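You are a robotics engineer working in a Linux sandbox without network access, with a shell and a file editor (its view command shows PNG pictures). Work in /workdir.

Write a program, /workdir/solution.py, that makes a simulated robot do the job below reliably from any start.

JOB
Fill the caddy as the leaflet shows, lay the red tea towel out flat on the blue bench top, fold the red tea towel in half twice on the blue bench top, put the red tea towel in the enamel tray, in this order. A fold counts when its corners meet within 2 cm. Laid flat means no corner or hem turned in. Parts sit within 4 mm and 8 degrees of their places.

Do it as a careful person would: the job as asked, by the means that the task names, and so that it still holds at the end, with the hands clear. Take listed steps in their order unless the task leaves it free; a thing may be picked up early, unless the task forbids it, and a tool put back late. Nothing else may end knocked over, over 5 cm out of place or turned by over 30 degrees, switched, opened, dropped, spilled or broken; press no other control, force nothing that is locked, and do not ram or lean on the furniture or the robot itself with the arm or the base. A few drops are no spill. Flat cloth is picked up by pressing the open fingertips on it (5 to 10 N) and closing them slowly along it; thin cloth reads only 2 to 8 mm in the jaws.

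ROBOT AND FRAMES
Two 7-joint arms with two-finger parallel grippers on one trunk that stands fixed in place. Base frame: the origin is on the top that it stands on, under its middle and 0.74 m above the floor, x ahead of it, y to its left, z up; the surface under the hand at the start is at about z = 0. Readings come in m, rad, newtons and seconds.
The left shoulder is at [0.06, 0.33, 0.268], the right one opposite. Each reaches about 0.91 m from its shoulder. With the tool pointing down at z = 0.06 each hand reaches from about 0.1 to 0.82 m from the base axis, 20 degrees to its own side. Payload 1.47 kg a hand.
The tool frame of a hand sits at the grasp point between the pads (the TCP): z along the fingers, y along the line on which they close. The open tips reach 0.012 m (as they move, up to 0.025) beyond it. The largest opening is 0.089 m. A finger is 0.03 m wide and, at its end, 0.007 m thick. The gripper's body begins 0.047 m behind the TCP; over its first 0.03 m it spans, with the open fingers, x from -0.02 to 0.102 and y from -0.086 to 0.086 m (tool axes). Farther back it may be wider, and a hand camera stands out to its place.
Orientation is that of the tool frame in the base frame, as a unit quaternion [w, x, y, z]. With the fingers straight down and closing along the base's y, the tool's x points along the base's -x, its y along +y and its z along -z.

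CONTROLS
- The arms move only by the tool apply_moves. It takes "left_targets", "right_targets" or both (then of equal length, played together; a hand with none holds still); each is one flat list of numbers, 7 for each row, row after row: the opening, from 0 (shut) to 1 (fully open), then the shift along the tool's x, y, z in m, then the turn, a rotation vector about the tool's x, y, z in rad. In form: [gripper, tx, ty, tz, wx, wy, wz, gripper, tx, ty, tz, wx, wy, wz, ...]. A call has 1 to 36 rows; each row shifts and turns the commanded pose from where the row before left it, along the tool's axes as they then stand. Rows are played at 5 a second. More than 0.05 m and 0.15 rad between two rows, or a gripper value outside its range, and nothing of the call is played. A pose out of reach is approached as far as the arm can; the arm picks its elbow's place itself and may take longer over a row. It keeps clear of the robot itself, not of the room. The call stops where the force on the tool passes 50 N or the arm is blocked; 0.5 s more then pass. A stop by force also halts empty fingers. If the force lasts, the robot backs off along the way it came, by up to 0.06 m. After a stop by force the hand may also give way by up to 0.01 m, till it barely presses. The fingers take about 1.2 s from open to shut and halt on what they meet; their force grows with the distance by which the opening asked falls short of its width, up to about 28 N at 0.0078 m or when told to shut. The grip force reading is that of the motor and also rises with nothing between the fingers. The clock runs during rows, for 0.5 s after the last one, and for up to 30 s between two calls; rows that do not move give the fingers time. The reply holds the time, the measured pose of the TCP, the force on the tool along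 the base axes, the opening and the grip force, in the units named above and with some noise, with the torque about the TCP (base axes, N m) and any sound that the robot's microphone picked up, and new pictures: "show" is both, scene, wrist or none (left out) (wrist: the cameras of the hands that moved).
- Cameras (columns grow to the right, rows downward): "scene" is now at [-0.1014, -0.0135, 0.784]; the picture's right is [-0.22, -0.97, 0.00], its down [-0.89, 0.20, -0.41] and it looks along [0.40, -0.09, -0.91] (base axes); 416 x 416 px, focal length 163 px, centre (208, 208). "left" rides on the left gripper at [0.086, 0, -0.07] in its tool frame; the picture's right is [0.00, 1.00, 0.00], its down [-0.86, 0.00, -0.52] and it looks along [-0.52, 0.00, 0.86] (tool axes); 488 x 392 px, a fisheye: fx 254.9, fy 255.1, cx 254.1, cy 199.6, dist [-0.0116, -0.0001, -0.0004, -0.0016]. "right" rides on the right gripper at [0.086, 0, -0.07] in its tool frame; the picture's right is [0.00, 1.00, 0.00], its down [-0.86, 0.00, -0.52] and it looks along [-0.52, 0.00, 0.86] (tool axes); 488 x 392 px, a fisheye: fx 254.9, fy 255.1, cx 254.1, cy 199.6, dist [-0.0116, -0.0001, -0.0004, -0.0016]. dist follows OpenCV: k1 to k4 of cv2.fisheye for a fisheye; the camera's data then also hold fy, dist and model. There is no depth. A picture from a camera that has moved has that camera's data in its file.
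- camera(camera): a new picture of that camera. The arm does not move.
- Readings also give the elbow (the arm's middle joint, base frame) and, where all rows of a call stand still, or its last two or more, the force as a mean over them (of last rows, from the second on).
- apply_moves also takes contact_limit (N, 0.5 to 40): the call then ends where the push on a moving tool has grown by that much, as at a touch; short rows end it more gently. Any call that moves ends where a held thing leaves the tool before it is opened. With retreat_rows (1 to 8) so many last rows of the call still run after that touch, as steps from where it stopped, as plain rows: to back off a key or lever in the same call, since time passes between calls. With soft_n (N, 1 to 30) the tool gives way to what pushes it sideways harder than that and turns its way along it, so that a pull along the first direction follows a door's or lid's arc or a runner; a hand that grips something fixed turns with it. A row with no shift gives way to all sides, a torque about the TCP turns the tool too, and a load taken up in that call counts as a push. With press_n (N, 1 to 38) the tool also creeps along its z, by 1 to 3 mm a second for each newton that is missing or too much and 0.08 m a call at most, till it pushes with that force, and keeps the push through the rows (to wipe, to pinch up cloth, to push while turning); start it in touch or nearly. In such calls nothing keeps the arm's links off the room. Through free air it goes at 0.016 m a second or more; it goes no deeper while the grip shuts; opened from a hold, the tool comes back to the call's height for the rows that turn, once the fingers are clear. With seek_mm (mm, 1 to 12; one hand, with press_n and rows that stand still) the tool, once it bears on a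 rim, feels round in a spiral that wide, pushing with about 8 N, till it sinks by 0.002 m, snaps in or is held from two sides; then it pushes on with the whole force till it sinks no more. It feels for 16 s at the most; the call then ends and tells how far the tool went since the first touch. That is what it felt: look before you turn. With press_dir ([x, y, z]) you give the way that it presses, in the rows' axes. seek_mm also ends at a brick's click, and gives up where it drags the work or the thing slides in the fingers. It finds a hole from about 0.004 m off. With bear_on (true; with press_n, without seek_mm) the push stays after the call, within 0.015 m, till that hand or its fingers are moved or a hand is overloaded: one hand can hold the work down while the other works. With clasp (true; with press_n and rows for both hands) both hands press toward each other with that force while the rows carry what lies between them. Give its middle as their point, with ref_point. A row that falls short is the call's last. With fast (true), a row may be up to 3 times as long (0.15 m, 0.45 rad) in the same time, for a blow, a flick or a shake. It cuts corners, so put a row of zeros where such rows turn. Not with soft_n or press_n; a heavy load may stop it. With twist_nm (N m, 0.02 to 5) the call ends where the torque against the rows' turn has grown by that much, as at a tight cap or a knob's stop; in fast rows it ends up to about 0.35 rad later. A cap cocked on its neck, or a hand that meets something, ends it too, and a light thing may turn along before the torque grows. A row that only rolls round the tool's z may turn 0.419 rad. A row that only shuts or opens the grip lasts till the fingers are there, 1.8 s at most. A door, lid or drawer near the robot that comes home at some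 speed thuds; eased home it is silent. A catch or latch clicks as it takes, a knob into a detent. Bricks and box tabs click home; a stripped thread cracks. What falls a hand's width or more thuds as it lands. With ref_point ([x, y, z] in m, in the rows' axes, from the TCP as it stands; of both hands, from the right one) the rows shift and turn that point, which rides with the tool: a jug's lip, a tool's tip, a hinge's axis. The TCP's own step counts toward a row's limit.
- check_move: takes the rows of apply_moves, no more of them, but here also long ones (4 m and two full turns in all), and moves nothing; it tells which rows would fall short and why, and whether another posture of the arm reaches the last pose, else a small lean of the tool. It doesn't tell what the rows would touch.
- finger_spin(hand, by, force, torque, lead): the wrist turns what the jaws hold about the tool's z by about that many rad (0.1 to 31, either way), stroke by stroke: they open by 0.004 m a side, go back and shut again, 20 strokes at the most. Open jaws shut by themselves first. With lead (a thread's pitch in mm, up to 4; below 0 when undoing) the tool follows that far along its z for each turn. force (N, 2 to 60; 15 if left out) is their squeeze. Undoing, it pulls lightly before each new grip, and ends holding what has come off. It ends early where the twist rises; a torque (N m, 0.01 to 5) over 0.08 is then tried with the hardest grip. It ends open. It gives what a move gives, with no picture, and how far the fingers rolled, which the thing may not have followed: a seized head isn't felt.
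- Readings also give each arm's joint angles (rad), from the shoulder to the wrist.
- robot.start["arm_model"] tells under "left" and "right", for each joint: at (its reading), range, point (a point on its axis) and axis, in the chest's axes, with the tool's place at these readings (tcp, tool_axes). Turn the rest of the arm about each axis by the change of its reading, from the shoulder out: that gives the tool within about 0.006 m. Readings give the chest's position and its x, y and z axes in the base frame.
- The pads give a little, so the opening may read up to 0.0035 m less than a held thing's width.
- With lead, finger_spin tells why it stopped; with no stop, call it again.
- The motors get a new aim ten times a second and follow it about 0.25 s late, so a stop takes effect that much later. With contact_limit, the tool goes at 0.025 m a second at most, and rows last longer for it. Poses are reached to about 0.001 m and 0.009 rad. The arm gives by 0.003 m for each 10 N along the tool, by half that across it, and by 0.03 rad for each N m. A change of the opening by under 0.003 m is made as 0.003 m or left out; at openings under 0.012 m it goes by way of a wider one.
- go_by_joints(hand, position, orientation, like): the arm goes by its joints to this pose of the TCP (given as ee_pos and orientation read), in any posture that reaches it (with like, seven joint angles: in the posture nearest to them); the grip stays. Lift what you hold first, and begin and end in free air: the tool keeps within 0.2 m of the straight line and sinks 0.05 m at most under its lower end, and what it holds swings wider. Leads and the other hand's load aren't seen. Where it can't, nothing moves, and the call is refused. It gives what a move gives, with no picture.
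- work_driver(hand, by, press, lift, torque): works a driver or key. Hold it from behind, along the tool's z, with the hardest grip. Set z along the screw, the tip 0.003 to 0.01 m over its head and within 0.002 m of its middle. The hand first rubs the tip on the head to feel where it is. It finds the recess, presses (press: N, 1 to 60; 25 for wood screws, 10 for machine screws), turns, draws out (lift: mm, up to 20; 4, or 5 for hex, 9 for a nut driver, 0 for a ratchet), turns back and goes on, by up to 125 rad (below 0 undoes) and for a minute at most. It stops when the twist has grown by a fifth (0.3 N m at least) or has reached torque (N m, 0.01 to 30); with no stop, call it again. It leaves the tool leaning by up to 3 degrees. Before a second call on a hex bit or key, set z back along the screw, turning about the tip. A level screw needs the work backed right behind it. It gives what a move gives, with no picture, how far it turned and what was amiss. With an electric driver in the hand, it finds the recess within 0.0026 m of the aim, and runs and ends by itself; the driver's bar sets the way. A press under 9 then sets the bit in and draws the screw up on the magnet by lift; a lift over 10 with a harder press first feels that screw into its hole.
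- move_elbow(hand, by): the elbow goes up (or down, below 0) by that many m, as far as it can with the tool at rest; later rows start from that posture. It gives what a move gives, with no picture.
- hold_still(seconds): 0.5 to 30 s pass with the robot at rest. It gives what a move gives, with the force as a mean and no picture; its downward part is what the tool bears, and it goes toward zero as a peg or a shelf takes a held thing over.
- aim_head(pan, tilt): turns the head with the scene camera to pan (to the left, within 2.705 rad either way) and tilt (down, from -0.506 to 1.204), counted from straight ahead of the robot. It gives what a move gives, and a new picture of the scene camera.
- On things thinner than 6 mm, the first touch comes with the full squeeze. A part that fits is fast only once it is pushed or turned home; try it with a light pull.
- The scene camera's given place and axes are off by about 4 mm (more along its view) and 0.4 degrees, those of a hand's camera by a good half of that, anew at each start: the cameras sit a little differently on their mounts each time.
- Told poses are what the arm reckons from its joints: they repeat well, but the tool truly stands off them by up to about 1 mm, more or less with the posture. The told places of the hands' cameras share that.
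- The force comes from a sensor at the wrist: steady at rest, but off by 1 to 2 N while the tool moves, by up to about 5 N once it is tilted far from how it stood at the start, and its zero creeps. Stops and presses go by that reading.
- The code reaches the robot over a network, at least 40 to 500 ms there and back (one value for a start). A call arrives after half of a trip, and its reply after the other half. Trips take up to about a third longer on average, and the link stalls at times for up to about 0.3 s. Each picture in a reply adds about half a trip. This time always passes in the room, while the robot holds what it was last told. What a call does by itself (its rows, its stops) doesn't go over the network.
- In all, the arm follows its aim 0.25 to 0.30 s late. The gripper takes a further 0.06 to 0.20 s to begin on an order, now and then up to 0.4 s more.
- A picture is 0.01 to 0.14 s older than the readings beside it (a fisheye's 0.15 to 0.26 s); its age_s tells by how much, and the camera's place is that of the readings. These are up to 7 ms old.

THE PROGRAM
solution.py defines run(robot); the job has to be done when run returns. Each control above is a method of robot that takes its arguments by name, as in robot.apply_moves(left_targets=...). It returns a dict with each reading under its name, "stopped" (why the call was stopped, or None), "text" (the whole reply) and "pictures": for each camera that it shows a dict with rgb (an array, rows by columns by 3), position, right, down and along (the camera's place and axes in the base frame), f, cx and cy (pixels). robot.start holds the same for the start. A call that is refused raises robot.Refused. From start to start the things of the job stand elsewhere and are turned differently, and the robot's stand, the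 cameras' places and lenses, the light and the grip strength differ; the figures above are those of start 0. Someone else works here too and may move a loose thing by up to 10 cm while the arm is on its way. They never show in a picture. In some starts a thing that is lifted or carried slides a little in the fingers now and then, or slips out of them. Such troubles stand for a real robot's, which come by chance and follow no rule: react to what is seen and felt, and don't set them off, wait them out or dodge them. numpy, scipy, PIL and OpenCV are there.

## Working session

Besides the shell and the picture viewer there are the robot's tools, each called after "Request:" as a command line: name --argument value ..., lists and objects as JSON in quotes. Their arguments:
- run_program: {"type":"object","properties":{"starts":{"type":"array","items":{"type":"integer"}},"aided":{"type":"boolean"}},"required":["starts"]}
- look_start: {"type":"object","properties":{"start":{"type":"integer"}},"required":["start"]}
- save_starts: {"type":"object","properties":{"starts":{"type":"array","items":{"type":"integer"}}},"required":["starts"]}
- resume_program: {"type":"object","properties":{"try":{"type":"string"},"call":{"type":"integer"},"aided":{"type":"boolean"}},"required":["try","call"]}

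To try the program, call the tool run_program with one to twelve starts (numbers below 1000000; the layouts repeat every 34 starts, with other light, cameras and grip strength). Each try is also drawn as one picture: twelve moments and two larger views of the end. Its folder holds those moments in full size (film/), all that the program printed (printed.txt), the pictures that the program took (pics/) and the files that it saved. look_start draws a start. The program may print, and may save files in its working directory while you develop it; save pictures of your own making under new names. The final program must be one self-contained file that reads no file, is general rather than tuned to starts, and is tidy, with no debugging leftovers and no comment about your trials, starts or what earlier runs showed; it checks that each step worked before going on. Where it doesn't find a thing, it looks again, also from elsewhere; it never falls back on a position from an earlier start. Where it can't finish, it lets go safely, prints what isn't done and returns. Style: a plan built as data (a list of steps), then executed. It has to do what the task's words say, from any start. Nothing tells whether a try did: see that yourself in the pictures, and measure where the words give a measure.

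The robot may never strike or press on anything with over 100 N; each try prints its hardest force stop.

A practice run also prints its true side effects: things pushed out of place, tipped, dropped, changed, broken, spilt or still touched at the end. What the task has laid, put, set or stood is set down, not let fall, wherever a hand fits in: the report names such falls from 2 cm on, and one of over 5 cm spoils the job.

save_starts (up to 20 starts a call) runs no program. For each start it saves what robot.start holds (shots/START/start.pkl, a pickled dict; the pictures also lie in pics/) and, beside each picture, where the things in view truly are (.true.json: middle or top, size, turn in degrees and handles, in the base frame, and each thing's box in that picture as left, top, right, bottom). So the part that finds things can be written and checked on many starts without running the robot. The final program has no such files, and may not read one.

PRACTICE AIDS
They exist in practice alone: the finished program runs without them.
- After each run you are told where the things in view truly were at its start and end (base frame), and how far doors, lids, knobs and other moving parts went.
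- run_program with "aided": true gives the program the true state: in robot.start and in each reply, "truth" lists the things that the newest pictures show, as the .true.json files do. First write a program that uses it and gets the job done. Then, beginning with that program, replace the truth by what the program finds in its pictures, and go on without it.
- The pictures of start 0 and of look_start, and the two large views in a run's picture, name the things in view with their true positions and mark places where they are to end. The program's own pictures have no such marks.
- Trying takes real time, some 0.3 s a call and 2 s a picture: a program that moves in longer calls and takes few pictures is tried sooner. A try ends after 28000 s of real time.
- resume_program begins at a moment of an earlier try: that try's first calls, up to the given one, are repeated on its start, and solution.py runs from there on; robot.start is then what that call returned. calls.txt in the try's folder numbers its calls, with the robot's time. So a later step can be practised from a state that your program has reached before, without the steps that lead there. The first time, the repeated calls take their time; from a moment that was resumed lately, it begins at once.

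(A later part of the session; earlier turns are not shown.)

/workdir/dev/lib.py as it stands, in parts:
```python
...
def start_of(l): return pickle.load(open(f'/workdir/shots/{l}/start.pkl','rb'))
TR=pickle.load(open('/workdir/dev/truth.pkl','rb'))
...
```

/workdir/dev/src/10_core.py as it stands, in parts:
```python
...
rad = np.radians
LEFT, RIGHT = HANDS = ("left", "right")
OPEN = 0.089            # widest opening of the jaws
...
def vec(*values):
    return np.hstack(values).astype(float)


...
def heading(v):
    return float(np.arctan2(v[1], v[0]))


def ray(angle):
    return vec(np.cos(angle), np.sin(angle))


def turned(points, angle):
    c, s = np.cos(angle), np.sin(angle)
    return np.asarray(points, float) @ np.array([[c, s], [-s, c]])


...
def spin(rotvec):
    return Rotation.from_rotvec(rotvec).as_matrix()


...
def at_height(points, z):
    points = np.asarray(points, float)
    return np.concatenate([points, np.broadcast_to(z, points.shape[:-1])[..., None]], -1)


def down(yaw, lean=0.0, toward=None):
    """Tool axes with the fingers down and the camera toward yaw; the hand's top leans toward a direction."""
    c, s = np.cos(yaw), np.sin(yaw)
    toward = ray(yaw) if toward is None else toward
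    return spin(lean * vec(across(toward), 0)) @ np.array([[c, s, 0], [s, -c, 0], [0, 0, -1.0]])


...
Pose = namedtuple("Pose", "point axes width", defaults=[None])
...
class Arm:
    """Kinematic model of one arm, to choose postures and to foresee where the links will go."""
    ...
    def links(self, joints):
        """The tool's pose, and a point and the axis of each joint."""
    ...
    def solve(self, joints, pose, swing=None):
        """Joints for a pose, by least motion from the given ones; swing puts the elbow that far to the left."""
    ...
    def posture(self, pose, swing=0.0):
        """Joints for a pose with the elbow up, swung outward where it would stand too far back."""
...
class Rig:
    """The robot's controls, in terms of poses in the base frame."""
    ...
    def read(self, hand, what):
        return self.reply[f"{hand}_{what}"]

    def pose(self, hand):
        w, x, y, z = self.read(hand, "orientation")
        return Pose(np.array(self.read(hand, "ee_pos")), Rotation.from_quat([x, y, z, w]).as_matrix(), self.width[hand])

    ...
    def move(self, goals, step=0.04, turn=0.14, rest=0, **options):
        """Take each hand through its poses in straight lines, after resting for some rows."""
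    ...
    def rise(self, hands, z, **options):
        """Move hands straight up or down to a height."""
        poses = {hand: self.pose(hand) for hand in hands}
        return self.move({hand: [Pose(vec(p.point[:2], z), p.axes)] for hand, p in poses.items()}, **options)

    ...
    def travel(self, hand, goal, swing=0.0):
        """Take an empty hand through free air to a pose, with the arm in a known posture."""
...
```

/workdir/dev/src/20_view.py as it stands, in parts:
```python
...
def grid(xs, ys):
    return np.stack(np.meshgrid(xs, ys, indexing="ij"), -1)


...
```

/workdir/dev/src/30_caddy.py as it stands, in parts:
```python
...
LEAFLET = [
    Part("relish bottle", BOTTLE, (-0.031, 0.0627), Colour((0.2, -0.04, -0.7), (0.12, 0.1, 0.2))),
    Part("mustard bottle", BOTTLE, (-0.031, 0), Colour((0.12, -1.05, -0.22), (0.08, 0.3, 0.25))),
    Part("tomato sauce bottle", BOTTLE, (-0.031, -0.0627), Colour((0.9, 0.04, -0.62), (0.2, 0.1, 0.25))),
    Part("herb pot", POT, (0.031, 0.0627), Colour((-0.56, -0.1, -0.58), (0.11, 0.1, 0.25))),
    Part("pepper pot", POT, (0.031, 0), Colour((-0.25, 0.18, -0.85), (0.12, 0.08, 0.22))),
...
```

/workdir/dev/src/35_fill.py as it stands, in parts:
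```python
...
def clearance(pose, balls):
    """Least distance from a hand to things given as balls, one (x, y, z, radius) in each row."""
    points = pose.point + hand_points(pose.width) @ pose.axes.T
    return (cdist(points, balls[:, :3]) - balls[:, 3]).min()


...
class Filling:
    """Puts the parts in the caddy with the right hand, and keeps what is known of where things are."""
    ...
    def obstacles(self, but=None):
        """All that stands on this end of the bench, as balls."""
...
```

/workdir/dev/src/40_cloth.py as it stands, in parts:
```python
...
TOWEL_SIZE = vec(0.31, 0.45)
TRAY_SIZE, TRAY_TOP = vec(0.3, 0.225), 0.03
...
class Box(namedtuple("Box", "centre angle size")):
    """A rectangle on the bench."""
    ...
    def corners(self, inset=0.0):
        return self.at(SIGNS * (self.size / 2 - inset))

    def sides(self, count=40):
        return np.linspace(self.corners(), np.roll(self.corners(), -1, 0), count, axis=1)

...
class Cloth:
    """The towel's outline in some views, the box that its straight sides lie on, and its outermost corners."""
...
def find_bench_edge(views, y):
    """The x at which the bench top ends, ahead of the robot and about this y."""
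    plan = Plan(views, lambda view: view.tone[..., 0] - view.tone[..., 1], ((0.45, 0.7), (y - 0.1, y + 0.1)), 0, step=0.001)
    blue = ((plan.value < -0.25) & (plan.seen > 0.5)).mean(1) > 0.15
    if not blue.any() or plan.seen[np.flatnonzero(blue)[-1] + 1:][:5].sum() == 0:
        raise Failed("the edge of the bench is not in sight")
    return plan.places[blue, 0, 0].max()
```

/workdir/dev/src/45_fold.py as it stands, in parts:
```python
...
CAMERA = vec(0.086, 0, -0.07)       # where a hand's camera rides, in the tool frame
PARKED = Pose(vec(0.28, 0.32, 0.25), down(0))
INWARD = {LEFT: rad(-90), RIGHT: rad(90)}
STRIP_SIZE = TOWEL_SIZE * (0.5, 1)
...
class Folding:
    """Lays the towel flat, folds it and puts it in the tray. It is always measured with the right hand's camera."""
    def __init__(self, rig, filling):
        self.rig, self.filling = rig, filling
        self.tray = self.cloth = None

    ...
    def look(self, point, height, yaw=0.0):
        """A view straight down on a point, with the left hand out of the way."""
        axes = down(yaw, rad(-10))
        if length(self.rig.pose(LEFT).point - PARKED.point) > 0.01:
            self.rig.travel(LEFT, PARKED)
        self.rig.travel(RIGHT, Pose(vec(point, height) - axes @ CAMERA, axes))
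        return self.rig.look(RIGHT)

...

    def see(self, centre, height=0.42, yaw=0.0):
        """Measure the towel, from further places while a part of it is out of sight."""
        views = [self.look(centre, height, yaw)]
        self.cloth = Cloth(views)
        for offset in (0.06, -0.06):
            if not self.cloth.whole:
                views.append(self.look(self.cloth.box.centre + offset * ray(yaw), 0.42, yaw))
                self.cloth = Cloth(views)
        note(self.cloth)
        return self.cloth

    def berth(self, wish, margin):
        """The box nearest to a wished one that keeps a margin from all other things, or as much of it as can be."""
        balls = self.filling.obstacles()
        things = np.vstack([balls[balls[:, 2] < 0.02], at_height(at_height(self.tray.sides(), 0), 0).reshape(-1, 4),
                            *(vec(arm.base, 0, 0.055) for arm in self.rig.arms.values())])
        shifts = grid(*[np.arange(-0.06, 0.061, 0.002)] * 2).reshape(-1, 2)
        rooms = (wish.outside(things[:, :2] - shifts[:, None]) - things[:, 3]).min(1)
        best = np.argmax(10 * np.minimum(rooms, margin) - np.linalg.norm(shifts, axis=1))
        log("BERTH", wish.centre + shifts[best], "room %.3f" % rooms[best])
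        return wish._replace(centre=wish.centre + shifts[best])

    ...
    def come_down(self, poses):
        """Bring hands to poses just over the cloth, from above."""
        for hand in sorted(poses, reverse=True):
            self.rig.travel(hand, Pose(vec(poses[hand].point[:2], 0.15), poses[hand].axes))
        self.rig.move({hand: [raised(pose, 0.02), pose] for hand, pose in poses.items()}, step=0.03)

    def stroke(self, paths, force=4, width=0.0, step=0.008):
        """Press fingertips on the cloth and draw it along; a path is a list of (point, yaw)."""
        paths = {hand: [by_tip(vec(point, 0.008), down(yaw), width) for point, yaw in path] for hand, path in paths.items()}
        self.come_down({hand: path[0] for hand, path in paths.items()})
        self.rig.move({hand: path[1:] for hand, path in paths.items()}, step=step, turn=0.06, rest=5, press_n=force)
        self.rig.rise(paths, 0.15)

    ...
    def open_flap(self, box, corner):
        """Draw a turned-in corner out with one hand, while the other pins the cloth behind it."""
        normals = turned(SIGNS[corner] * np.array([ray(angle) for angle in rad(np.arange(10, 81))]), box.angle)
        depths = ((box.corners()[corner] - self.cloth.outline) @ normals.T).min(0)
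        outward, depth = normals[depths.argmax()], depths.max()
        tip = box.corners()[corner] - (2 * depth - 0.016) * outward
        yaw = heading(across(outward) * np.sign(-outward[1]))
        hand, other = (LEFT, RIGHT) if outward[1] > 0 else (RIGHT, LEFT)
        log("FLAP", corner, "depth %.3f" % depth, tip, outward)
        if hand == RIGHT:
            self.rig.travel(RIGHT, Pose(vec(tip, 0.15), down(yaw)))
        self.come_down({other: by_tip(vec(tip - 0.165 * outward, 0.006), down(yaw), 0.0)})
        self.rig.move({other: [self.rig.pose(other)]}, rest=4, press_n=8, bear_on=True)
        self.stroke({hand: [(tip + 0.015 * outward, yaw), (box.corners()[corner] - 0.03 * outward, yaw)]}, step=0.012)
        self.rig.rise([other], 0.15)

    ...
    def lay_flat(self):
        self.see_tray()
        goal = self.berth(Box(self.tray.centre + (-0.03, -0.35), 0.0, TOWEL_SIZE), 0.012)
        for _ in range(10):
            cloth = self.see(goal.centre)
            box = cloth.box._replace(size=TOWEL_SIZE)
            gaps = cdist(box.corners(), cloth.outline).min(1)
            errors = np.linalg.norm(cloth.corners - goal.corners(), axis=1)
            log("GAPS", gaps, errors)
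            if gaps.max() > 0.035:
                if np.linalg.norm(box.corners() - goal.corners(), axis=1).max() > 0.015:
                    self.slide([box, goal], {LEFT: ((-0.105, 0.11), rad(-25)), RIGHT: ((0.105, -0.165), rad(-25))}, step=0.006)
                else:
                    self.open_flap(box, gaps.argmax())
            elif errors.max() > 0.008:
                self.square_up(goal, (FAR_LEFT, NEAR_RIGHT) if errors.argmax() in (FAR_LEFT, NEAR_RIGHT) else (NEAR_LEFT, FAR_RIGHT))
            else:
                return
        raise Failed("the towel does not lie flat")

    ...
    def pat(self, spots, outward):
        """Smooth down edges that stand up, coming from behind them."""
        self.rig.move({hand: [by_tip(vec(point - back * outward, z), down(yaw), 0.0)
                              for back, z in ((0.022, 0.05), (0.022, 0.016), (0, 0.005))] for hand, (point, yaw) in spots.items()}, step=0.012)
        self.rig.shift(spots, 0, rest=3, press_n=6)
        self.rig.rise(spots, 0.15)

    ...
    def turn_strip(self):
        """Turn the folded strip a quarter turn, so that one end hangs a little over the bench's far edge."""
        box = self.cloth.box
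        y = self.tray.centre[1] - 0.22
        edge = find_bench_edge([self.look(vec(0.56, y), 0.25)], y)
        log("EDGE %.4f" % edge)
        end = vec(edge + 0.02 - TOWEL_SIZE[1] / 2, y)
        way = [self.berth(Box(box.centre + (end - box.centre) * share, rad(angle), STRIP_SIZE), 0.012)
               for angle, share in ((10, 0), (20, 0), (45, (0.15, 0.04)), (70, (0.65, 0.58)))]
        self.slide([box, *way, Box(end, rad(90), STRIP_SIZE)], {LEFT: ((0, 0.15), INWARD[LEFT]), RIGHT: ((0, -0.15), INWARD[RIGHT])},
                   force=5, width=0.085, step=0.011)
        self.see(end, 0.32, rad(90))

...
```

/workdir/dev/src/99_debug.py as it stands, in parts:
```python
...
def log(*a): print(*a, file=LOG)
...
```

Request:
run_program --starts '[29,0,1,6,7,25]' --aided true

```text
start 29: the program ran to its end; ended at 147 s after 92 calls; force stops 0; side effects: none; picture: runs/063_start29/film.png
truly, at the start (base frame, m): sauce caddy middle [0.47, -0.767, 0.017], turned 97.0 degrees; tomato sauce bottle middle [0.312, -0.599, 0.065], turned 175.0 degrees; mustard bottle middle [0.34, -0.731, 0.065], turned 67.0 degrees; relish bottle middle [0.268, -0.766, 0.065], turned -162.0 degrees; salt pot middle [0.19, -0.567, 0.035], turned 131.0 degrees; pepper pot middle [0.412, -0.597, 0.035], turned -53.0 degrees; herb pot middle [0.237, -0.688, 0.035], turned -180.0 degrees; red tea towel middle [0.381, -0.293, 0.003], its own corners [[0.452, -0.25, 0.002], [0.188, -0.098, 0.004], [0.37, -0.319, 0.002], [0.569, -0.489, 0.004]], 72% lying open; blue bench top top [0.24, -0.3, 0.0], turned 90.0 degrees; towel tray top [0.395, 0.045, 0.004], turned 90.0 degrees; enamel tray middle [0.395, 0.045, 0.015], turned 90.0 degrees; leaflet middle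 [0.049, -0.667, 0.133], turned 92.0 degrees
truly, at the end (base frame, m): sauce caddy middle [0.47, -0.767, 0.017], turned 97.0 degrees; tomato sauce bottle middle [0.448, -0.834, 0.073], turned -178.0 degrees; mustard bottle middle [0.439, -0.772, 0.073], turned 74.0 degrees; relish bottle middle [0.432, -0.708, 0.073], turned -140.0 degrees; salt pot middle [0.51, -0.825, 0.043], turned 139.0 degrees; pepper pot middle [0.503, -0.762, 0.043], turned -47.0 degrees; herb pot middle [0.495, -0.7, 0.043], turned -173.0 degrees; red tea towel middle [0.381, -0.293, 0.003], its own corners [[0.452, -0.25, 0.002], [0.188, -0.098, 0.004], [0.37, -0.319, 0.002], [0.569, -0.489, 0.004]], 72% lying open; blue bench top top [0.24, -0.3, 0.0], turned 90.0 degrees; towel tray top [0.395, 0.045, 0.004], turned 90.0 degrees; enamel tray middle [0.395, 0.045, 0.015], turned 90.0 degrees

start 0: the program ran to its end; ended at 152 s after 92 calls; force stops 0; side effects: none; picture: runs/063_start0/film.png
truly, at the start (base frame, m): sauce caddy middle [0.497, -0.673, 0.017], turned 100.0 degrees; tomato sauce bottle middle [0.262, -0.492, 0.065], turned 70.0 degrees; mustard bottle middle [0.37, -0.644, 0.065], turned 105.0 degrees; relish bottle middle [0.398, -0.833, 0.065], turned -137.0 degrees; salt pot middle [0.256, -0.585, 0.035], turned 15.0 degrees; pepper pot middle [0.348, -0.561, 0.035], turned -8.0 degrees; herb pot middle [0.273, -0.718, 0.035], turned 79.0 degrees; red tea towel middle [0.312, -0.293, 0.003], its own corners [[0.385, -0.255, 0.002], [0.136, -0.082, 0.004], [0.298, -0.318, 0.002], [0.483, -0.504, 0.004]], 72% lying open; blue bench top top [0.24, -0.3, 0.0], turned 90.0 degrees; towel tray top [0.395, 0.045, 0.004], turned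 90.0 degrees; leaflet middle [0.045, -0.658, 0.133], turned 81.0 degrees; enamel tray middle [0.395, 0.045, 0.015], turned 90.0 degrees
truly, at the end (base frame, m): sauce caddy middle [0.496, -0.673, 0.017], turned 100.0 degrees; tomato sauce bottle middle [0.476, -0.74, 0.073], turned 65.0 degrees; mustard bottle middle [0.466, -0.679, 0.073], turned 129.0 degrees; relish bottle middle [0.455, -0.616, 0.073], turned -142.0 degrees; salt pot middle [0.537, -0.73, 0.043], turned 11.0 degrees; pepper pot middle [0.529, -0.668, 0.043], turned -12.0 degrees; herb pot middle [0.516, -0.606, 0.043], turned 74.0 degrees; red tea towel middle [0.312, -0.293, 0.003], its own corners [[0.385, -0.255, 0.002], [0.136, -0.082, 0.004], [0.298, -0.318, 0.002], [0.483, -0.504, 0.004]], 72% lying open; blue bench top top [0.24, -0.3, 0.0], turned 90.0 degrees; towel tray top [0.395, 0.045, 0.004], turned 90.0 degrees; enamel tray middle [0.395, 0.045, 0.015], turned 90.0 degrees

start 1: the program ran to its end; ended at 268 s after 136 calls; force stops 0; side effects: none; picture: runs/063_start1/film.png
truly, at the start (base frame, m): sauce caddy middle [0.516, -0.576, 0.017], turned 94.0 degrees; tomato sauce bottle middle [0.208, -0.483, 0.065], turned 100.0 degrees; mustard bottle middle [0.343, -0.675, 0.065], turned 5.0 degrees; relish bottle middle [0.303, -0.774, 0.065], turned 31.0 degrees; salt pot middle [0.482, -0.786, 0.035], turned 90.0 degrees; pepper pot middle [0.314, -0.477, 0.035], turned -26.0 degrees; herb pot middle [0.197, -0.575, 0.035], turned -124.0 degrees; red tea towel middle [0.416, -0.248, 0.003], its own corners [[0.489, -0.208, 0.002], [0.234, -0.043, 0.004], [0.405, -0.273, 0.002], [0.593, -0.454, 0.004]], 72% lying open; blue bench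 top top [0.24, -0.25, 0.0], turned 90.0 degrees; towel tray top [0.395, 0.095, 0.004], turned 90.0 degrees; leaflet middle [0.037, -0.64, 0.133], turned 94.0 degrees; enamel tray middle [0.395, 0.095, 0.015], turned 90.0 degrees
truly, at the end (base frame, m): sauce caddy middle [0.519, -0.574, 0.017], turned 94.0 degrees; tomato sauce bottle middle [0.491, -0.641, 0.073], turned 103.0 degrees; mustard bottle middle [0.488, -0.577, 0.073], turned 11.0 degrees; relish bottle middle [0.484, -0.514, 0.073], turned 32.0 degrees; salt pot middle [0.554, -0.635, 0.043], turned 95.0 degrees; pepper pot middle [0.549, -0.571, 0.043], turned -146.0 degrees; herb pot middle [0.547, -0.509, 0.043], turned -120.0 degrees; red tea towel middle [0.416, -0.248, 0.003], its own corners [[0.489, -0.208, 0.002], [0.234, -0.043, 0.004], [0.405, -0.273, 0.002], [0.593, -0.454, 0.004]], 72% lying open; blue bench top top [0.24, -0.25, 0.0], turned 90.0 degrees; towel tray top [0.395, 0.095, 0.004], turned 90.0 degrees; enamel tray middle [0.395, 0.095, 0.015], turned 90.0 degrees

start 6: the program ran to its end; ended at 181 s after 117 calls; force stops 0; side effects: none; picture: runs/063_start6/film.png
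truly, at the start (base frame, m): sauce caddy middle [0.489, -0.563, 0.017], turned 93.0 degrees; tomato sauce bottle middle [0.322, -0.533, 0.065], turned 14.0 degrees; mustard bottle middle [0.385, -0.569, 0.065], turned 88.0 degrees; relish bottle middle [0.344, -0.417, 0.065], turned -19.0 degrees; salt pot middle [0.267, -0.712, 0.035], turned -92.0 degrees; pepper pot middle [0.355, -0.724, 0.035], turned 61.0 degrees; herb pot middle [0.385, -0.648, 0.035], turned 36.0 degrees; red tea towel middle [0.398, -0.201, 0.003], its own corners [[0.471, -0.161, 0.002], [0.216, 0.004, 0.004], [0.387, -0.227, 0.002], [0.575, -0.407, 0.003]], 72% lying open; blue bench top top [0.24, -0.2, 0.0], turned 90.0 degrees; towel tray top [0.395, 0.145, 0.004], turned 90.0 degrees; leaflet middle [0.113, -0.644, 0.133], turned 85.0 degrees; enamel tray middle [0.395, 0.145, 0.015], turned 90.0 degrees
truly, at the end (base frame, m): sauce caddy middle [0.488, -0.563, 0.017], turned 93.0 degrees; tomato sauce bottle middle [0.461, -0.629, 0.073], turned 16.0 degrees; mustard bottle middle [0.457, -0.565, 0.073], turned 76.0 degrees; relish bottle middle [0.453, -0.503, 0.073], turned -32.0 degrees; salt pot middle [0.525, -0.625, 0.043], turned -88.0 degrees; pepper pot middle [0.521, -0.563, 0.043], turned 69.0 degrees; herb pot middle [0.516, -0.499, 0.043], turned 174.0 degrees; red tea towel middle [0.398, -0.201, 0.003], its own corners [[0.471, -0.161, 0.002], [0.216, 0.004, 0.004], [0.387, -0.227, 0.002], [0.575, -0.407, 0.003]], 72% lying open; blue bench top top [0.24, -0.2, 0.0], turned 90.0 degrees; towel tray top [0.395, 0.145, 0.004], turned 90.0 degrees; enamel tray middle [0.395, 0.145, 0.015], turned 90.0 degrees; leaflet middle [0.113, -0.644, 0.133], turned 85.0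 degrees

start 7: the program ran to its end; ended at 158 s after 95 calls; force stops 0; side effects: none; picture: runs/063_start7/film.png
truly, at the start (base frame, m): sauce caddy middle [0.444, -0.643, 0.017], turned 94.0 degrees; tomato sauce bottle middle [0.12, -0.469, 0.065], turned 68.0 degrees; mustard bottle middle [0.255, -0.62, 0.065], turned 156.0 degrees; relish bottle middle [0.319, -0.547, 0.065], turned -94.0 degrees; salt pot middle [0.245, -0.727, 0.035], turned -84.0 degrees; pepper pot middle [0.351, -0.806, 0.035], turned -82.0 degrees; herb pot middle [0.281, -0.791, 0.035], turned -73.0 degrees; red tea towel middle [0.333, -0.303, 0.003], its own corners [[0.404, -0.261, 0.002], [0.143, -0.106, 0.004], [0.321, -0.329, 0.002], [0.518, -0.502, 0.004]], 72% lying open; blue bench top top [0.19, -0.3, 0.0], turned 90.0 degrees; towel tray top [0.345, 0.045, 0.004], turned 90.0 degrees; leaflet middle [0.001, -0.74, 0.133], turned 83.0 degrees; enamel tray middle [0.345, 0.045, 0.015], turned 90.0 degrees
truly, at the end (base frame, m): sauce caddy middle [0.444, -0.643, 0.017], turned 94.0 degrees; tomato sauce bottle middle [0.417, -0.708, 0.073], turned 12.0 degrees; mustard bottle middle [0.413, -0.645, 0.073], turned 159.0 degrees; relish bottle middle [0.41, -0.582, 0.073], turned -91.0 degrees; salt pot middle [0.48, -0.703, 0.043], turned -81.0 degrees; pepper pot middle [0.475, -0.639, 0.043], turned -77.0 degrees; herb pot middle [0.473, -0.576, 0.043], turned -53.0 degrees; red tea towel middle [0.333, -0.303, 0.003], its own corners [[0.404, -0.261, 0.002], [0.143, -0.106, 0.004], [0.321, -0.329, 0.002], [0.518, -0.502, 0.004]], 72% lying open; blue bench top top [0.19, -0.3, 0.0], turned 90.0 degrees; towel tray top [0.345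, 0.045, 0.004], turned 90.0 degrees; enamel tray middle [0.345, 0.045, 0.015], turned 90.0 degrees

start 25: the program ran to its end; ended at 153 s after 92 calls; force stops 0; side effects: none; picture: runs/063_start25/film.png
truly, at the start (base frame, m): sauce caddy middle [0.474, -0.631, 0.017], turned 93.0 degrees; tomato sauce bottle middle [0.3, -0.563, 0.065], turned -99.0 degrees; mustard bottle middle [0.231, -0.774, 0.065], turned 67.0 degrees; relish bottle middle [0.239, -0.671, 0.065], turned -179.0 degrees; salt pot middle [0.46, -0.838, 0.035], turned -87.0 degrees; pepper pot middle [0.319, -0.66, 0.035], turned -77.0 degrees; herb pot middle [0.202, -0.607, 0.035], turned -31.0 degrees; red tea towel middle [0.378, -0.324, 0.004], its own corners [[0.453, -0.278, 0.002], [0.191, -0.125, 0.004], [0.364, -0.351, 0.002], [0.559, -0.526, 0.003]], 73% lying open; blue bench top top [0.24, -0.3, 0.0], turned 90.0 degrees; towel tray top [0.395, 0.045, 0.004], turned 90.0 degrees; leaflet middle [0.037, -0.758, 0.133], turned 82.0 degrees; enamel tray middle [0.395, 0.045, 0.015], turned 90.0 degrees
truly, at the end (base frame, m): sauce caddy middle [0.474, -0.631, 0.017], turned 93.0 degrees; tomato sauce bottle middle [0.446, -0.695, 0.073], turned -96.0 degrees; mustard bottle middle [0.444, -0.633, 0.073], turned 69.0 degrees; relish bottle middle [0.441, -0.571, 0.073], turned 154.0 degrees; salt pot middle [0.51, -0.693, 0.043], turned -84.0 degrees; pepper pot middle [0.506, -0.63, 0.043], turned -120.0 degrees; herb pot middle [0.503, -0.567, 0.043], turned -29.0 degrees; red tea towel middle [0.378, -0.324, 0.004], its own corners [[0.453, -0.278, 0.002], [0.191, -0.125, 0.004], [0.364, -0.351, 0.002], [0.559, -0.526, 0.003]], 73%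 lying open; blue bench top top [0.24, -0.3, 0.0], turned 90.0 degrees; towel tray top [0.395, 0.045, 0.004], turned 90.0 degrees; enamel tray middle [0.395, 0.045, 0.015], turned 90.0 degrees
```

```bash
cd /workdir; for s in 29 1; do sed -n '/^STEP/,$p' runs/063_start$s/log.txt | cut -c1-220| tail -22; done; grep -h TROUBLE runs/063_start*/log.txt
```

```text
STEP lay_flat call 92
CRASH Traceback (most recent call last):
  File "solution.py", line 1224, in run
    dev_towel(rig, dev_fill(rig))
    ~~~~~~~~~^^^^^^^^^^^^^^^^^^^^
  File "solution.py", line 1217, in dev_towel
    TAG[0] = step; log("STEP", step, 'call', rig.robot.n); getattr(w, step)()
                                                           ~~~~~~~~~~~~~~~~^^
  File "solution.py", line 1028, in lay_flat
    self.see_tray()
    ~~~~~~~~~~~~~^^
  File "solution.py", line 937, in see_tray
    self.tray = find_tray([self.look(vec(0.38, 0.05), 0.4, rad(90))])
                           ~~~~~~~~~^^^^^^^^^^^^^^^^^^^^^^^^^^^^^^^
  File "solution.py", line 932, in look
    self.rig.travel(LEFT, PARKED)
    ~~~~~~~~~~~~~~~^^^^^^^^^^^^^^
  File "solution.py", line 253, in travel
    raise Failed(f"a pose is out of the {hand} arm's reach")
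<run_path>.Failed: a pose is out of the left arm's reach

STEP lay_flat call 136
CRASH Traceback (most recent call last):
  File "solution.py", line 1224, in run
    dev_towel(rig, dev_fill(rig))
    ~~~~~~~~~^^^^^^^^^^^^^^^^^^^^
  File "solution.py", line 1217, in dev_towel
    TAG[0] = step; log("STEP", step, 'call', rig.robot.n); getattr(w, step)()
                                                           ~~~~~~~~~~~~~~~~^^
  File "solution.py", line 1028, in lay_flat
    self.see_tray()
    ~~~~~~~~~~~~~^^
  File "solution.py", line 937, in see_tray
    self.tray = find_tray([self.look(vec(0.38, 0.05), 0.4, rad(90))])
                           ~~~~~~~~~^^^^^^^^^^^^^^^^^^^^^^^^^^^^^^^
  File "solution.py", line 932, in look
    self.rig.travel(LEFT, PARKED)
    ~~~~~~~~~~~~~~~^^^^^^^^^^^^^^
  File "solution.py", line 253, in travel
    raise Failed(f"a pose is out of the {hand} arm's reach")
<run_path>.Failed: a pose is out of the left arm's reach

TROUBLE stopped in row 6 (right hand): the held thing left the tool; the commanded pose is now the measured one
TROUBLE stopped in row 5 (right hand): the held thing left the tool; the commanded pose is now the measured one
```

```bash
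cd /workdir; cat > dev/mock.py <<'E'
exec(open('/workdir/dev/lib.py').read())
import sys,traceback
class Refused(Exception): pass
class Mock:
    Refused=Refused
    def __init__(s,l):
        s.start=start_of(l); s.st=dict(s.start); s.arms={h:Arm(s.start,h) for h in HANDS}; s.low={}; s.balls=None; s.tag=''; s.margin={}
        for h in HANDS: s.set(h,np.array(s.st[h+'_joint angles']))
    def set(s,h,j):
        t,p,_=s.arms[h].links(j); x,y,z,w=Rotation.from_matrix(t.axes).as_quat()
        s.st.update({h+'_joint angles':j,h+'_ee_pos':t.point,h+'_orientation':[w,x,y,z]})
        lim=s.arms[h].limits; m=np.minimum(j-lim[:,0],lim[:,1]-j)
        if m.min()<0.02: s.margin[s.tag]=(h,int(m.argmin()),round(m.min(),2))
        if s.balls is not None:
            c=clearance(t._replace(width=s.st[h+'_gripper_width']),s.balls)
            if c<s.low.get(s.tag,(1,))[0]: s.low[s.tag]=(round(c,3),h,t.point.round(2))
    def apply_moves(s,**kw):
        for h in HANDS:
            if h+'_targets' not in kw: continue
            rows=np.reshape(kw[h+'_targets'],(-1,7)); j=s.st[h+'_joint angles']; t=s.arms[h].links(j)[0]; p,R=t.point,t.axes
            assert np.linalg.norm(rows[:,1:4],axis=1).max()<=0.05 and np.linalg.norm(rows[:,4:],axis=1).max()<=0.15,rows
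            for r in rows:
                p=p+R@r[1:4]; R=R@spin(r[4:]); j=s.arms[h].solve(j,Pose(p,R)); s.st[h+'_gripper_width']=max(r[0]*OPEN,0.002); s.set(h,j)
        return dict(s.st,stopped=None,text='')
    def go_by_joints(s,hand,position,orientation,like):
        s.set(hand,np.array(like)); return dict(s.st,stopped=None,text='')
def fake(box,cut=()):
    c=Cloth.__new__(Cloth); c.box=box; c.corners=box.corners(); c.whole=True; o=box.sides(100).reshape(-1,2)
    for k,n,d in cut:
        n=turned(n,box.angle); e=d-(box.corners()[k]-o)@n; o=o-np.maximum(e,0)[:,None]*n
    c.outline=o; return c
Rig.look=lambda s,h:None
def peek(tag,d=None): return d
def error_tray(b): pass
for l in map(int,sys.argv[1:]) if sys.argv[1:] else range(34):
    t=TR[l]; m=Mock(l); rig=Rig(m); f=Filling(rig); k=t['sauce caddy']; lf=t['leaflet']
    f.caddy=vec(k['centre'][:2],rad(k['yaw']%180-90)); f.placed=list(LEAFLET); a=rad(lf['yaw']-90); f.sheet=vec(lf['centre'][:2]+0.0965*ray(a),a)
    tray=Box(vec(t['enamel tray']['centre'][:2]),0.,TRAY_SIZE); m.balls=np.vstack([f.obstacles(),at_height(at_height(tray.sides(),0.028),0.002).reshape(-1,4)])
    find_tray=lambda v:tray; find_bench_edge=lambda v,y:t['blue bench top']['top'][0]+0.35
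    w=Folding(rig,f); c=np.array(t['red tea towel']['own_corners'])[:,:2]; b0=Box((c[1]+c[3])/2,heading(c[1]-c[3])-np.arctan2(.31,.45)-rad(90),TOWEL_SIZE)
    A=(0,vec(.363,.932),.112);B=(2,vec(-.58,-.815),.131); seq=[]
    def see(centre,height=0.42,yaw=0.):
        w.look(centre,height,yaw); n=len(seq); seq.append(0); g=Box(centre,0.,TOWEL_SIZE); m.tag='%d'%n
        w.cloth=[lambda:fake(b0,[A,B]),lambda:fake(g,[A,B]),lambda:fake(g,[A]),lambda:fake(g._replace(centre=centre+(.006,.006))),lambda:fake(g._replace(angle=.04)),lambda:fake(g),
                 lambda:fake(Box(centre,0.,STRIP_SIZE)),lambda:fake(Box(centre,0.,STRIP_SIZE[::-1])),lambda:fake(Box(centre,0.,vec(.23,.158))),lambda:fake(g)][n]()
        if n==1: w.goal=centre
        return w.cloth
    w.see=see
    try:
        for step in ('lay_flat','fold_lengthwise','turn_strip','fold_across','put_in_tray'): getattr(w,step)()
        res='ok'
    except Failed as e: res='FAIL %s at %s %s'%(e,m.tag,[x.name+':%d'%x.lineno for x in traceback.extract_tb(e.__traceback__)][1:])
    print(l,res,getattr(w,'goal',''),{k:v for k,v in m.low.items() if v[0]<0.008},m.margin)
E
sed -i 's/PARKED = Pose(vec(0.28, 0.32, 0.25), down(0))/PARKED = Pose(vec(0.36, 0.36, 0.2), down(0))/' dev/src/45_fold.py; time python3 dev/mock.py 29 1 6 7 25
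```

```text
29 FAIL a pose is out of the right arm's reach at  ['lay_flat:1031', 'see:43', 'look:933', 'travel:253']  {} {}
1 FAIL a pose is out of the right arm's reach at  ['lay_flat:1031', 'see:43', 'look:933', 'travel:253']  {} {}
6 FAIL the arms have no room for a move at 1 ['lay_flat:1040', 'open_flap:1018', 'stroke:975', 'move:226', 'play:198', 'foresee:194'] [ 0.365 -0.203] {} {}
7 FAIL a pose is out of the right arm's reach at  ['lay_flat:1031', 'see:43', 'look:933', 'travel:253']  {} {}
25 FAIL a pose is out of the right arm's reach at  ['lay_flat:1031', 'see:43', 'look:933', 'travel:253']  {} {}
real	0m2.509s
user	0m2.360s
sys	0m0.236s
```

```bash
cd /workdir; python3 - <<'E'
p='dev/src/45_fold.py'; s=open(p).read()
s=s.replace('''        """A view straight down on a point, with the left hand out of the way."""
        axes = down(yaw, rad(-10))
''','''        """A view from a height with a point in its middle, and the left hand out of the way."""
''')
s=s.replace("self.rig.travel(RIGHT, Pose(vec(point, height) - axes @ CAMERA, axes))","self.rig.travel(RIGHT, Pose(vec(point + 0.24 * height * ray(yaw), height) - down(yaw) @ CAMERA, down(yaw)))")
s=s.replace("def see(self, centre, height=0.42, yaw=0.0):","def see(self, centre, height=0.38, yaw=0.0):")
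s=s.replace("offset * ray(yaw), 0.42, yaw)","offset * ray(yaw), 0.38, yaw)")
s=s.replace("for offset in (0.06, -0.06):","for offset in (0.06, -0.03):")
s=s.replace('''        goal = self.berth(Box(self.tray.centre + (-0.03, -0.35), 0.0, TOWEL_SIZE), 0.012)
''','''        y = self.tray.centre[1] - 0.22
        self.edge = find_bench_edge([self.look(vec(0.53, y), 0.25, rad(90))], y)
        log("EDGE %.4f" % self.edge)
        goal = self.berth(Box(vec(self.edge - 0.18, self.tray.centre[1] - 0.35), 0.0, TOWEL_SIZE), 0.012)
''')
s=s.replace('''        y = self.tray.centre[1] - 0.22
        edge = find_bench_edge([self.look(vec(0.56, y), 0.25)], y)
        log("EDGE %.4f" % edge)
        end = vec(edge + 0.02 - TOWEL_SIZE[1] / 2, y)
''','''        end = vec(self.edge + 0.02 - TOWEL_SIZE[1] / 2, self.tray.centre[1] - 0.22)
''')
s=s.replace("self.tray = self.cloth = None","self.tray = self.edge = self.cloth = None")
s=s.replace("shifts = grid(*[np.arange(-0.06, 0.061, 0.002)] * 2).reshape(-1, 2)","shifts = grid(np.arange(-0.02, 0.021, 0.004), np.arange(-0.06, 0.061, 0.001)).reshape(-1, 2)")
s=s.replace("best = np.argmax(10 * np.minimum(rooms, margin) - np.linalg.norm(shifts, axis=1))","best = np.argmax(4 * np.minimum(rooms, margin) - np.linalg.norm(shifts, axis=1))")
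s=s.replace("(45, (0.15, 0.04)), (70, (0.65, 0.58))","(45, (0.1, 0.1)), (70, (0.6, 0.55))")
open(p,'w').write(s)
E
sed -i 's/def see(centre,height=0.42/def see(centre,height=0.38/' dev/mock.py;  time python3 dev/mock.py
```

```text
0 FAIL the arms have no room for a move at 1 ['lay_flat:1033', 'see:43', 'look:932', 'travel:250', 'rise:235', 'move:226', 'play:198', 'foresee:194'] [ 0.41  -0.305] {} {}
1 FAIL the arms have no room for a move at 1 ['lay_flat:1042', 'open_flap:1017', 'stroke:975', 'rise:235', 'move:226', 'play:198', 'foresee:194'] [ 0.41  -0.246] {} {}
2 FAIL the arms have no room for a move at 1 ['lay_flat:1033', 'see:43', 'look:932', 'travel:250', 'rise:235', 'move:226', 'play:198', 'foresee:194'] [ 0.41  -0.298] {} {}
3 FAIL the arms have no room for a move at 1 ['lay_flat:1033', 'see:43', 'look:932', 'travel:250', 'rise:235', 'move:226', 'play:198', 'foresee:194'] [ 0.41  -0.305] {} {}
4 FAIL the arms have no room for a move at 1 ['lay_flat:1033', 'see:43', 'look:932', 'travel:250', 'rise:235', 'move:226', 'play:198', 'foresee:194'] [ 0.41  -0.305] {} {}
5 FAIL the arms have no room for a move at 1 ['lay_flat:1042', 'open_flap:1017', 'stroke:975', 'rise:235', 'move:226', 'play:198', 'foresee:194'] [ 0.41  -0.255] {} {}
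6 FAIL the arms have no room for a move at 1 ['lay_flat:1042', 'open_flap:1017', 'stroke:975', 'rise:235', 'move:226', 'play:198', 'foresee:194'] [ 0.41  -0.205] {} {}
7 FAIL the arms have no room for a move at 1 ['lay_flat:1033', 'see:43', 'look:932', 'travel:250', 'rise:235', 'move:226', 'play:198', 'foresee:194'] [ 0.36  -0.304] {} {}
8 FAIL the arms have no room for a move at 1 ['lay_flat:1042', 'open_flap:1017', 'stroke:975', 'rise:235', 'move:226', 'play:198', 'foresee:194'] [ 0.41  -0.254] {} {}
9 FAIL the arms have no room for a move at 1 ['lay_flat:1033', 'see:43', 'look:932', 'travel:250', 'rise:235', 'move:226', 'play:198', 'foresee:194'] [ 0.41  -0.305] {} {}
10 FAIL the arms have no room for a move at 1 ['lay_flat:1033', 'see:43', 'look:932', 'travel:250', 'rise:235', 'move:226', 'play:198', 'foresee:194'] [ 0.41  -0.305] {} {}
11 FAIL the arms have no room for a move at 1 ['lay_flat:1042', 'open_flap:1017', 'stroke:975', 'rise:235', 'move:226', 'play:198', 'foresee:194'] [ 0.41  -0.255] {} {}
12 FAIL the arms have no room for a move at 1 ['lay_flat:1033', 'see:43', 'look:932', 'travel:250', 'rise:235', 'move:226', 'play:198', 'foresee:194'] [ 0.41  -0.305] {} {}
13 FAIL the arms have no room for a move at 1 ['lay_flat:1033', 'see:43', 'look:932', 'travel:250', 'rise:235', 'move:226', 'play:198', 'foresee:194'] [ 0.41  -0.303] {} {}
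14 FAIL the arms have no room for a move at 1 ['lay_flat:1033', 'see:43', 'look:932', 'travel:250', 'rise:235', 'move:226', 'play:198', 'foresee:194'] [ 0.41  -0.305] {} {}
15 FAIL the arms have no room for a move at 1 ['lay_flat:1033', 'see:43', 'look:932', 'travel:250', 'rise:235', 'move:226', 'play:198', 'foresee:194'] [ 0.41  -0.305] {} {}
16 FAIL the arms have no room for a move at 1 ['lay_flat:1042', 'open_flap:1017', 'stroke:975', 'rise:235', 'move:226', 'play:198', 'foresee:194'] [ 0.41  -0.205] {} {}
17 FAIL the arms have no room for a move at 1 ['lay_flat:1033', 'see:43', 'look:932', 'travel:250', 'rise:235', 'move:226', 'play:198', 'foresee:194'] [ 0.41  -0.305] {} {}
18 FAIL the arms have no room for a move at 1 ['lay_flat:1033', 'see:43', 'look:932', 'travel:250', 'rise:235', 'move:226', 'play:198', 'foresee:194'] [ 0.41  -0.305] {} {}
19 FAIL the arms have no room for a move at 1 ['lay_flat:1033', 'see:43', 'look:932', 'travel:250', 'rise:235', 'move:226', 'play:198', 'foresee:194'] [ 0.41  -0.305] {} {}
20 FAIL the arms have no room for a move at 1 ['lay_flat:1033', 'see:43', 'look:932', 'travel:250', 'rise:235', 'move:226', 'play:198', 'foresee:194'] [ 0.41  -0.305] {} {}
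21 FAIL the arms have no room for a move at 1 ['lay_flat:1033', 'see:43', 'look:932', 'travel:250', 'rise:235', 'move:226', 'play:198', 'foresee:194'] [ 0.41  -0.305] {} {}
22 FAIL the arms have no room for a move at 1 ['lay_flat:1033', 'see:43', 'look:932', 'travel:250', 'rise:235', 'move:226', 'play:198', 'foresee:194'] [ 0.41  -0.305] {} {}
23 FAIL the arms have no room for a move at 1 ['lay_flat:1042', 'open_flap:1017', 'stroke:975', 'rise:235', 'move:226', 'play:198', 'foresee:194'] [ 0.36  -0.255] {} {'1': ('right', 3, np.float64(-0.0))}
24 FAIL the arms have no room for a move at 1 ['lay_flat:1033', 'see:43', 'look:932', 'travel:250', 'rise:235', 'move:226', 'play:198', 'foresee:194'] [ 0.41  -0.305] {} {}
25 FAIL the arms have no room for a move at 1 ['lay_flat:1033', 'see:43', 'look:932', 'travel:250', 'rise:235', 'move:226', 'play:198', 'foresee:194'] [ 0.41  -0.299] {} {}
26 FAIL the arms have no room for a move at 1 ['lay_flat:1033', 'see:43', 'look:932', 'travel:250', 'rise:235', 'move:226', 'play:198', 'foresee:194'] [ 0.41  -0.305] {} {}
27 FAIL the arms have no room for a move at 1 ['lay_flat:1033', 'see:43', 'look:932', 'travel:250', 'rise:235', 'move:226', 'play:198', 'foresee:194'] [ 0.41  -0.302] {} {}
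28 FAIL the arms have no room for a move at 1 ['lay_flat:1033', 'see:43', 'look:932', 'travel:250', 'rise:235', 'move:226', 'play:198', 'foresee:194'] [ 0.41  -0.301] {} {}
29 FAIL the arms have no room for a move at 1 ['lay_flat:1033', 'see:43', 'look:932', 'travel:250', 'rise:235', 'move:226', 'play:198', 'foresee:194'] [ 0.41  -0.305] {} {}
30 FAIL the arms have no room for a move at 1 ['lay_flat:1033', 'see:43', 'look:932', 'travel:250', 'rise:235', 'move:226', 'play:198', 'foresee:194'] [ 0.41 -0.3 ] {} {}
31 FAIL the arms have no room for a move at 1 ['lay_flat:1042', 'open_flap:1017', 'stroke:975', 'rise:235', 'move:226', 'play:198', 'foresee:194'] [ 0.41  -0.205] {} {}
32 FAIL the arms have no room for a move at 1 ['lay_flat:1033', 'see:43', 'look:932', 'travel:250', 'rise:235', 'move:226', 'play:198', 'foresee:194'] [ 0.41  -0.303] {} {}
33 FAIL the arms have no room for a move at 1 ['lay_flat:1042', 'open_flap:1017', 'stroke:975', 'rise:235', 'move:226', 'play:198', 'foresee:194'] [ 0.36  -0.248] {} {'1': ('right', 3, np.float64(-0.02))}
real	0m16.985s
user	0m16.745s
sys	0m0.320s
```

```bash
cd /workdir; python3 - <<'E'
p='dev/src/45_fold.py'; s=open(p).read()
s=s.replace('''        self.rig.travel(RIGHT, Pose(vec(point + 0.24''','''        if self.rig.pose(RIGHT).point[2] < 0.19:
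            self.rig.move({RIGHT: [Pose(vec(point, 0.2), self.rig.pose(RIGHT).axes)]})
        self.rig.travel(RIGHT, Pose(vec(point + 0.24''')
s=s.replace("self.rig.rise(paths, 0.15)","self.rig.rise(paths, 0.08)").replace("self.rig.rise(spots, 0.15)","self.rig.rise(spots, 0.08)").replace("self.rig.rise([other], 0.15)","self.rig.rise([other], 0.08)")
open(p,'w').write(s)
p='dev/mock.py'; s=open(p).read()
s=s.replace("    print(l,res,","    if res!='ok' or m.margin or any(v[0]<0.008 for v in m.low.values()): print(l,res,").replace("round(m.min(),2)","float(round(m.min(),2))").replace("(round(c,3),h,t.point.round(2))","(float(round(c,3)),h[0],t.point.round(2).tolist())")
s=s.replace("[x.name+':%d'%x.lineno for x in traceback.extract_tb(e.__traceback__)][1:]","'>'.join([x.name for x in traceback.extract_tb(e.__traceback__)][1:-1])")
open(p,'w').write(s)
E
python3 dev/mock.py 29 1 6 7 25 33
```

```text
29 FAIL a pose is out of the left arm's reach at 2 lay_flat>open_flap>stroke>come_down [ 0.41  -0.305] {} {}
1 FAIL the arms have no room for a move at 5 fold_lengthwise>unhand>shift>move>play [ 0.41  -0.246] {'5': (0.002, 'l', [0.55, -0.04, 0.05])} {'5': ('right', 3, -0.0)}
6 FAIL the arms have no room for a move at 1 lay_flat>open_flap>stroke>rise>move>play [ 0.41  -0.205] {} {}
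7 FAIL the arms have no room for a move at 1 lay_flat>see>look>move>play [ 0.36  -0.304] {} {}
25 FAIL a pose is out of the left arm's reach at 2 lay_flat>open_flap>stroke>come_down [ 0.41  -0.299] {} {}
33 FAIL the arms have no room for a move at 1 lay_flat>open_flap>stroke>rise>move>play [ 0.36  -0.248] {} {'1': ('right', 3, -0.02)}
```

```bash
cd /workdir; python3 - <<'E'
p='dev/src/45_fold.py'; s=open(p).read()
s=s.replace('''Pose(vec(poses[hand].point[:2], 0.15), poses[hand].axes))''','''Pose(vec(poses[hand].point[:2], 0.12), poses[hand].axes), 0.08 * (hand == RIGHT))''')
s=s.replace('''        goal = self.berth(Box(vec(self.edge - 0.18, self.tray.centre[1] - 0.35), 0.0, TOWEL_SIZE), 0.012)
''','''        y, base = self.tray.centre[1] - 0.35, self.rig.arms[LEFT].base
        x = min(self.edge - 0.165, base[0] + np.sqrt(max(0.7 ** 2 - (y - base[1]) ** 2, 0.07)))
        goal = self.berth(Box(vec(x, y), 0.0, TOWEL_SIZE), 0.012)
''')
open(p,'w').write(s)
E
python3 dev/mock.py 29 1 6 7 25 33
```

```text
29 FAIL the arms have no room for a move at 5 fold_lengthwise>move>play [ 0.3546 -0.305 ] {} {}
1 FAIL the arms have no room for a move at 5 fold_lengthwise>unhand>shift>move>play [ 0.425 -0.246] {'5': (0.002, 'l', [0.28, -0.04, 0.04])} {}
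6 FAIL the arms have no room for a move at 5 fold_lengthwise>unhand>shift>move>play [ 0.425 -0.205] {} {}
7 FAIL the arms have no room for a move at 5 fold_lengthwise>move>play [ 0.3547 -0.304 ] {} {}
25 FAIL the arms have no room for a move at 5 fold_lengthwise>move>play [ 0.3546 -0.299 ] {'5': (0.004, 'l', [0.5, -0.09, 0.05])} {}
33 FAIL the arms have no room for a move at 1 lay_flat>see>look>move>play [ 0.375 -0.248] {} {'1': ('right', 3, 0.02)}
```

```bash
cd /workdir; cat > /tmp/a.py <<'E'
exec(open('dev/lib.py').read())
A=Arm(start_of(29),RIGHT); print(A.limits.round(2).tolist())
ELBOW_BACK=-1
for p,yaw,lean in [((.24,-.515,.04),90,0),((.27,-.43,.04),90,0),((.225,-.5,.08),-35,0),((.25,-.44,.08),-35,0),((.3,-.41,.04),90,0),((.375,-.25,.2),-35,0)]:
    out=[]
    for sw in (-.12,-.06,0,.06,.12,.18):
        j=A.posture(Pose(vec(p),down(rad(yaw))),sw)
        out.append('none' if j is None else '%.3f,%.2f j3 %.2f'%(*A.links(j)[1][3,:2],j[3]))
    print(p,out)
E
python3 /tmp/a.py; grep -h "elb" runs/047_start29/log.txt | head -5; grep -h "fence\|room\|blocked" runs/04*/log.txt | sort | uniq -c | head -5
```

```text
[[-3.05, 3.05], [-2.02, 2.06], [-3.05, 3.05], [-0.05, 3.16], [-3.05, 3.05], [-1.66, 3.11], [-3.05, 3.05]]
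(0.24, -0.515, 0.04) ['-0.053,-0.39 j3 2.94', '-0.007,-0.35 j3 2.98', '0.036,-0.31 j3 2.99', '0.079,-0.26 j3 2.98', '0.119,-0.22 j3 2.94', 'none']
(0.27, -0.43, 0.04) ['-0.056,-0.41 j3 3.02', '-0.027,-0.36 j3 3.06', '-0.001,-0.30 j3 3.08', '0.025,-0.25 j3 3.06', '0.047,-0.19 j3 3.03', '0.067,-0.13 j3 2.99']
(0.225, -0.5, 0.08) ['-0.106,-0.33 j3 3.00', '-0.064,-0.29 j3 3.02', '-0.021,-0.25 j3 3.03', '0.022,-0.20 j3 3.02', '0.066,-0.16 j3 3.00', '0.111,-0.12 j3 2.97']
(0.25, -0.44, 0.08) ['-0.122,-0.36 j3 3.05', '-0.094,-0.31 j3 3.08', '-0.064,-0.26 j3 3.09', '-0.034,-0.21 j3 3.08', '-0.002,-0.16 j3 3.05', '0.032,-0.11 j3 3.02']
(0.3, -0.41, 0.04) ['-0.021,-0.43 j3 2.96', '0.002,-0.37 j3 2.99', '0.022,-0.32 j3 3.01', '0.040,-0.26 j3 2.99', '0.055,-0.20 j3 2.96', '0.068,-0.14 j3 2.93']
(0.375, -0.25, 0.2) ['0.018,-0.46 j3 2.55', '-0.005,-0.41 j3 2.57', '-0.023,-0.35 j3 2.57', '-0.035,-0.29 j3 2.57', '-0.041,-0.23 j3 2.55', '-0.040,-0.17 j3 2.53']
J travel t72 left [ 0.5  -0.09  0.12] j [ 43  32   1  91  -1  57 -46] elb [0.21 0.19 0.49] side 0.00
J travel t75 right [ 0.49 -0.51  0.12] j [ -24    8    1  127    0   45 -112] elb [ 0.14 -0.37  0.55] side -0.00
  left at [0.5184, -0.0905, 0.0522] F [0.1, 0.3, -0.3] w 0.0451 0.1 t 76.2 elb [0.23 0.18 0.46]
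  right at [0.5123, -0.513, 0.0515] F [-0.2, 0.1, -0.1] w 0.0451 0.0 t 76.2 elb [ 0.2  -0.39  0.53]
  left at [0.5189, -0.091, 0.0319] F [0.4, 0.0, 0.3] w 0.0451 0.1 t 77.4 elb [0.24 0.17 0.44]
      2   >> stopped in row 1 (right hand): the arm was blocked (forearm on something outside); the commanded pose is now the measured one
```

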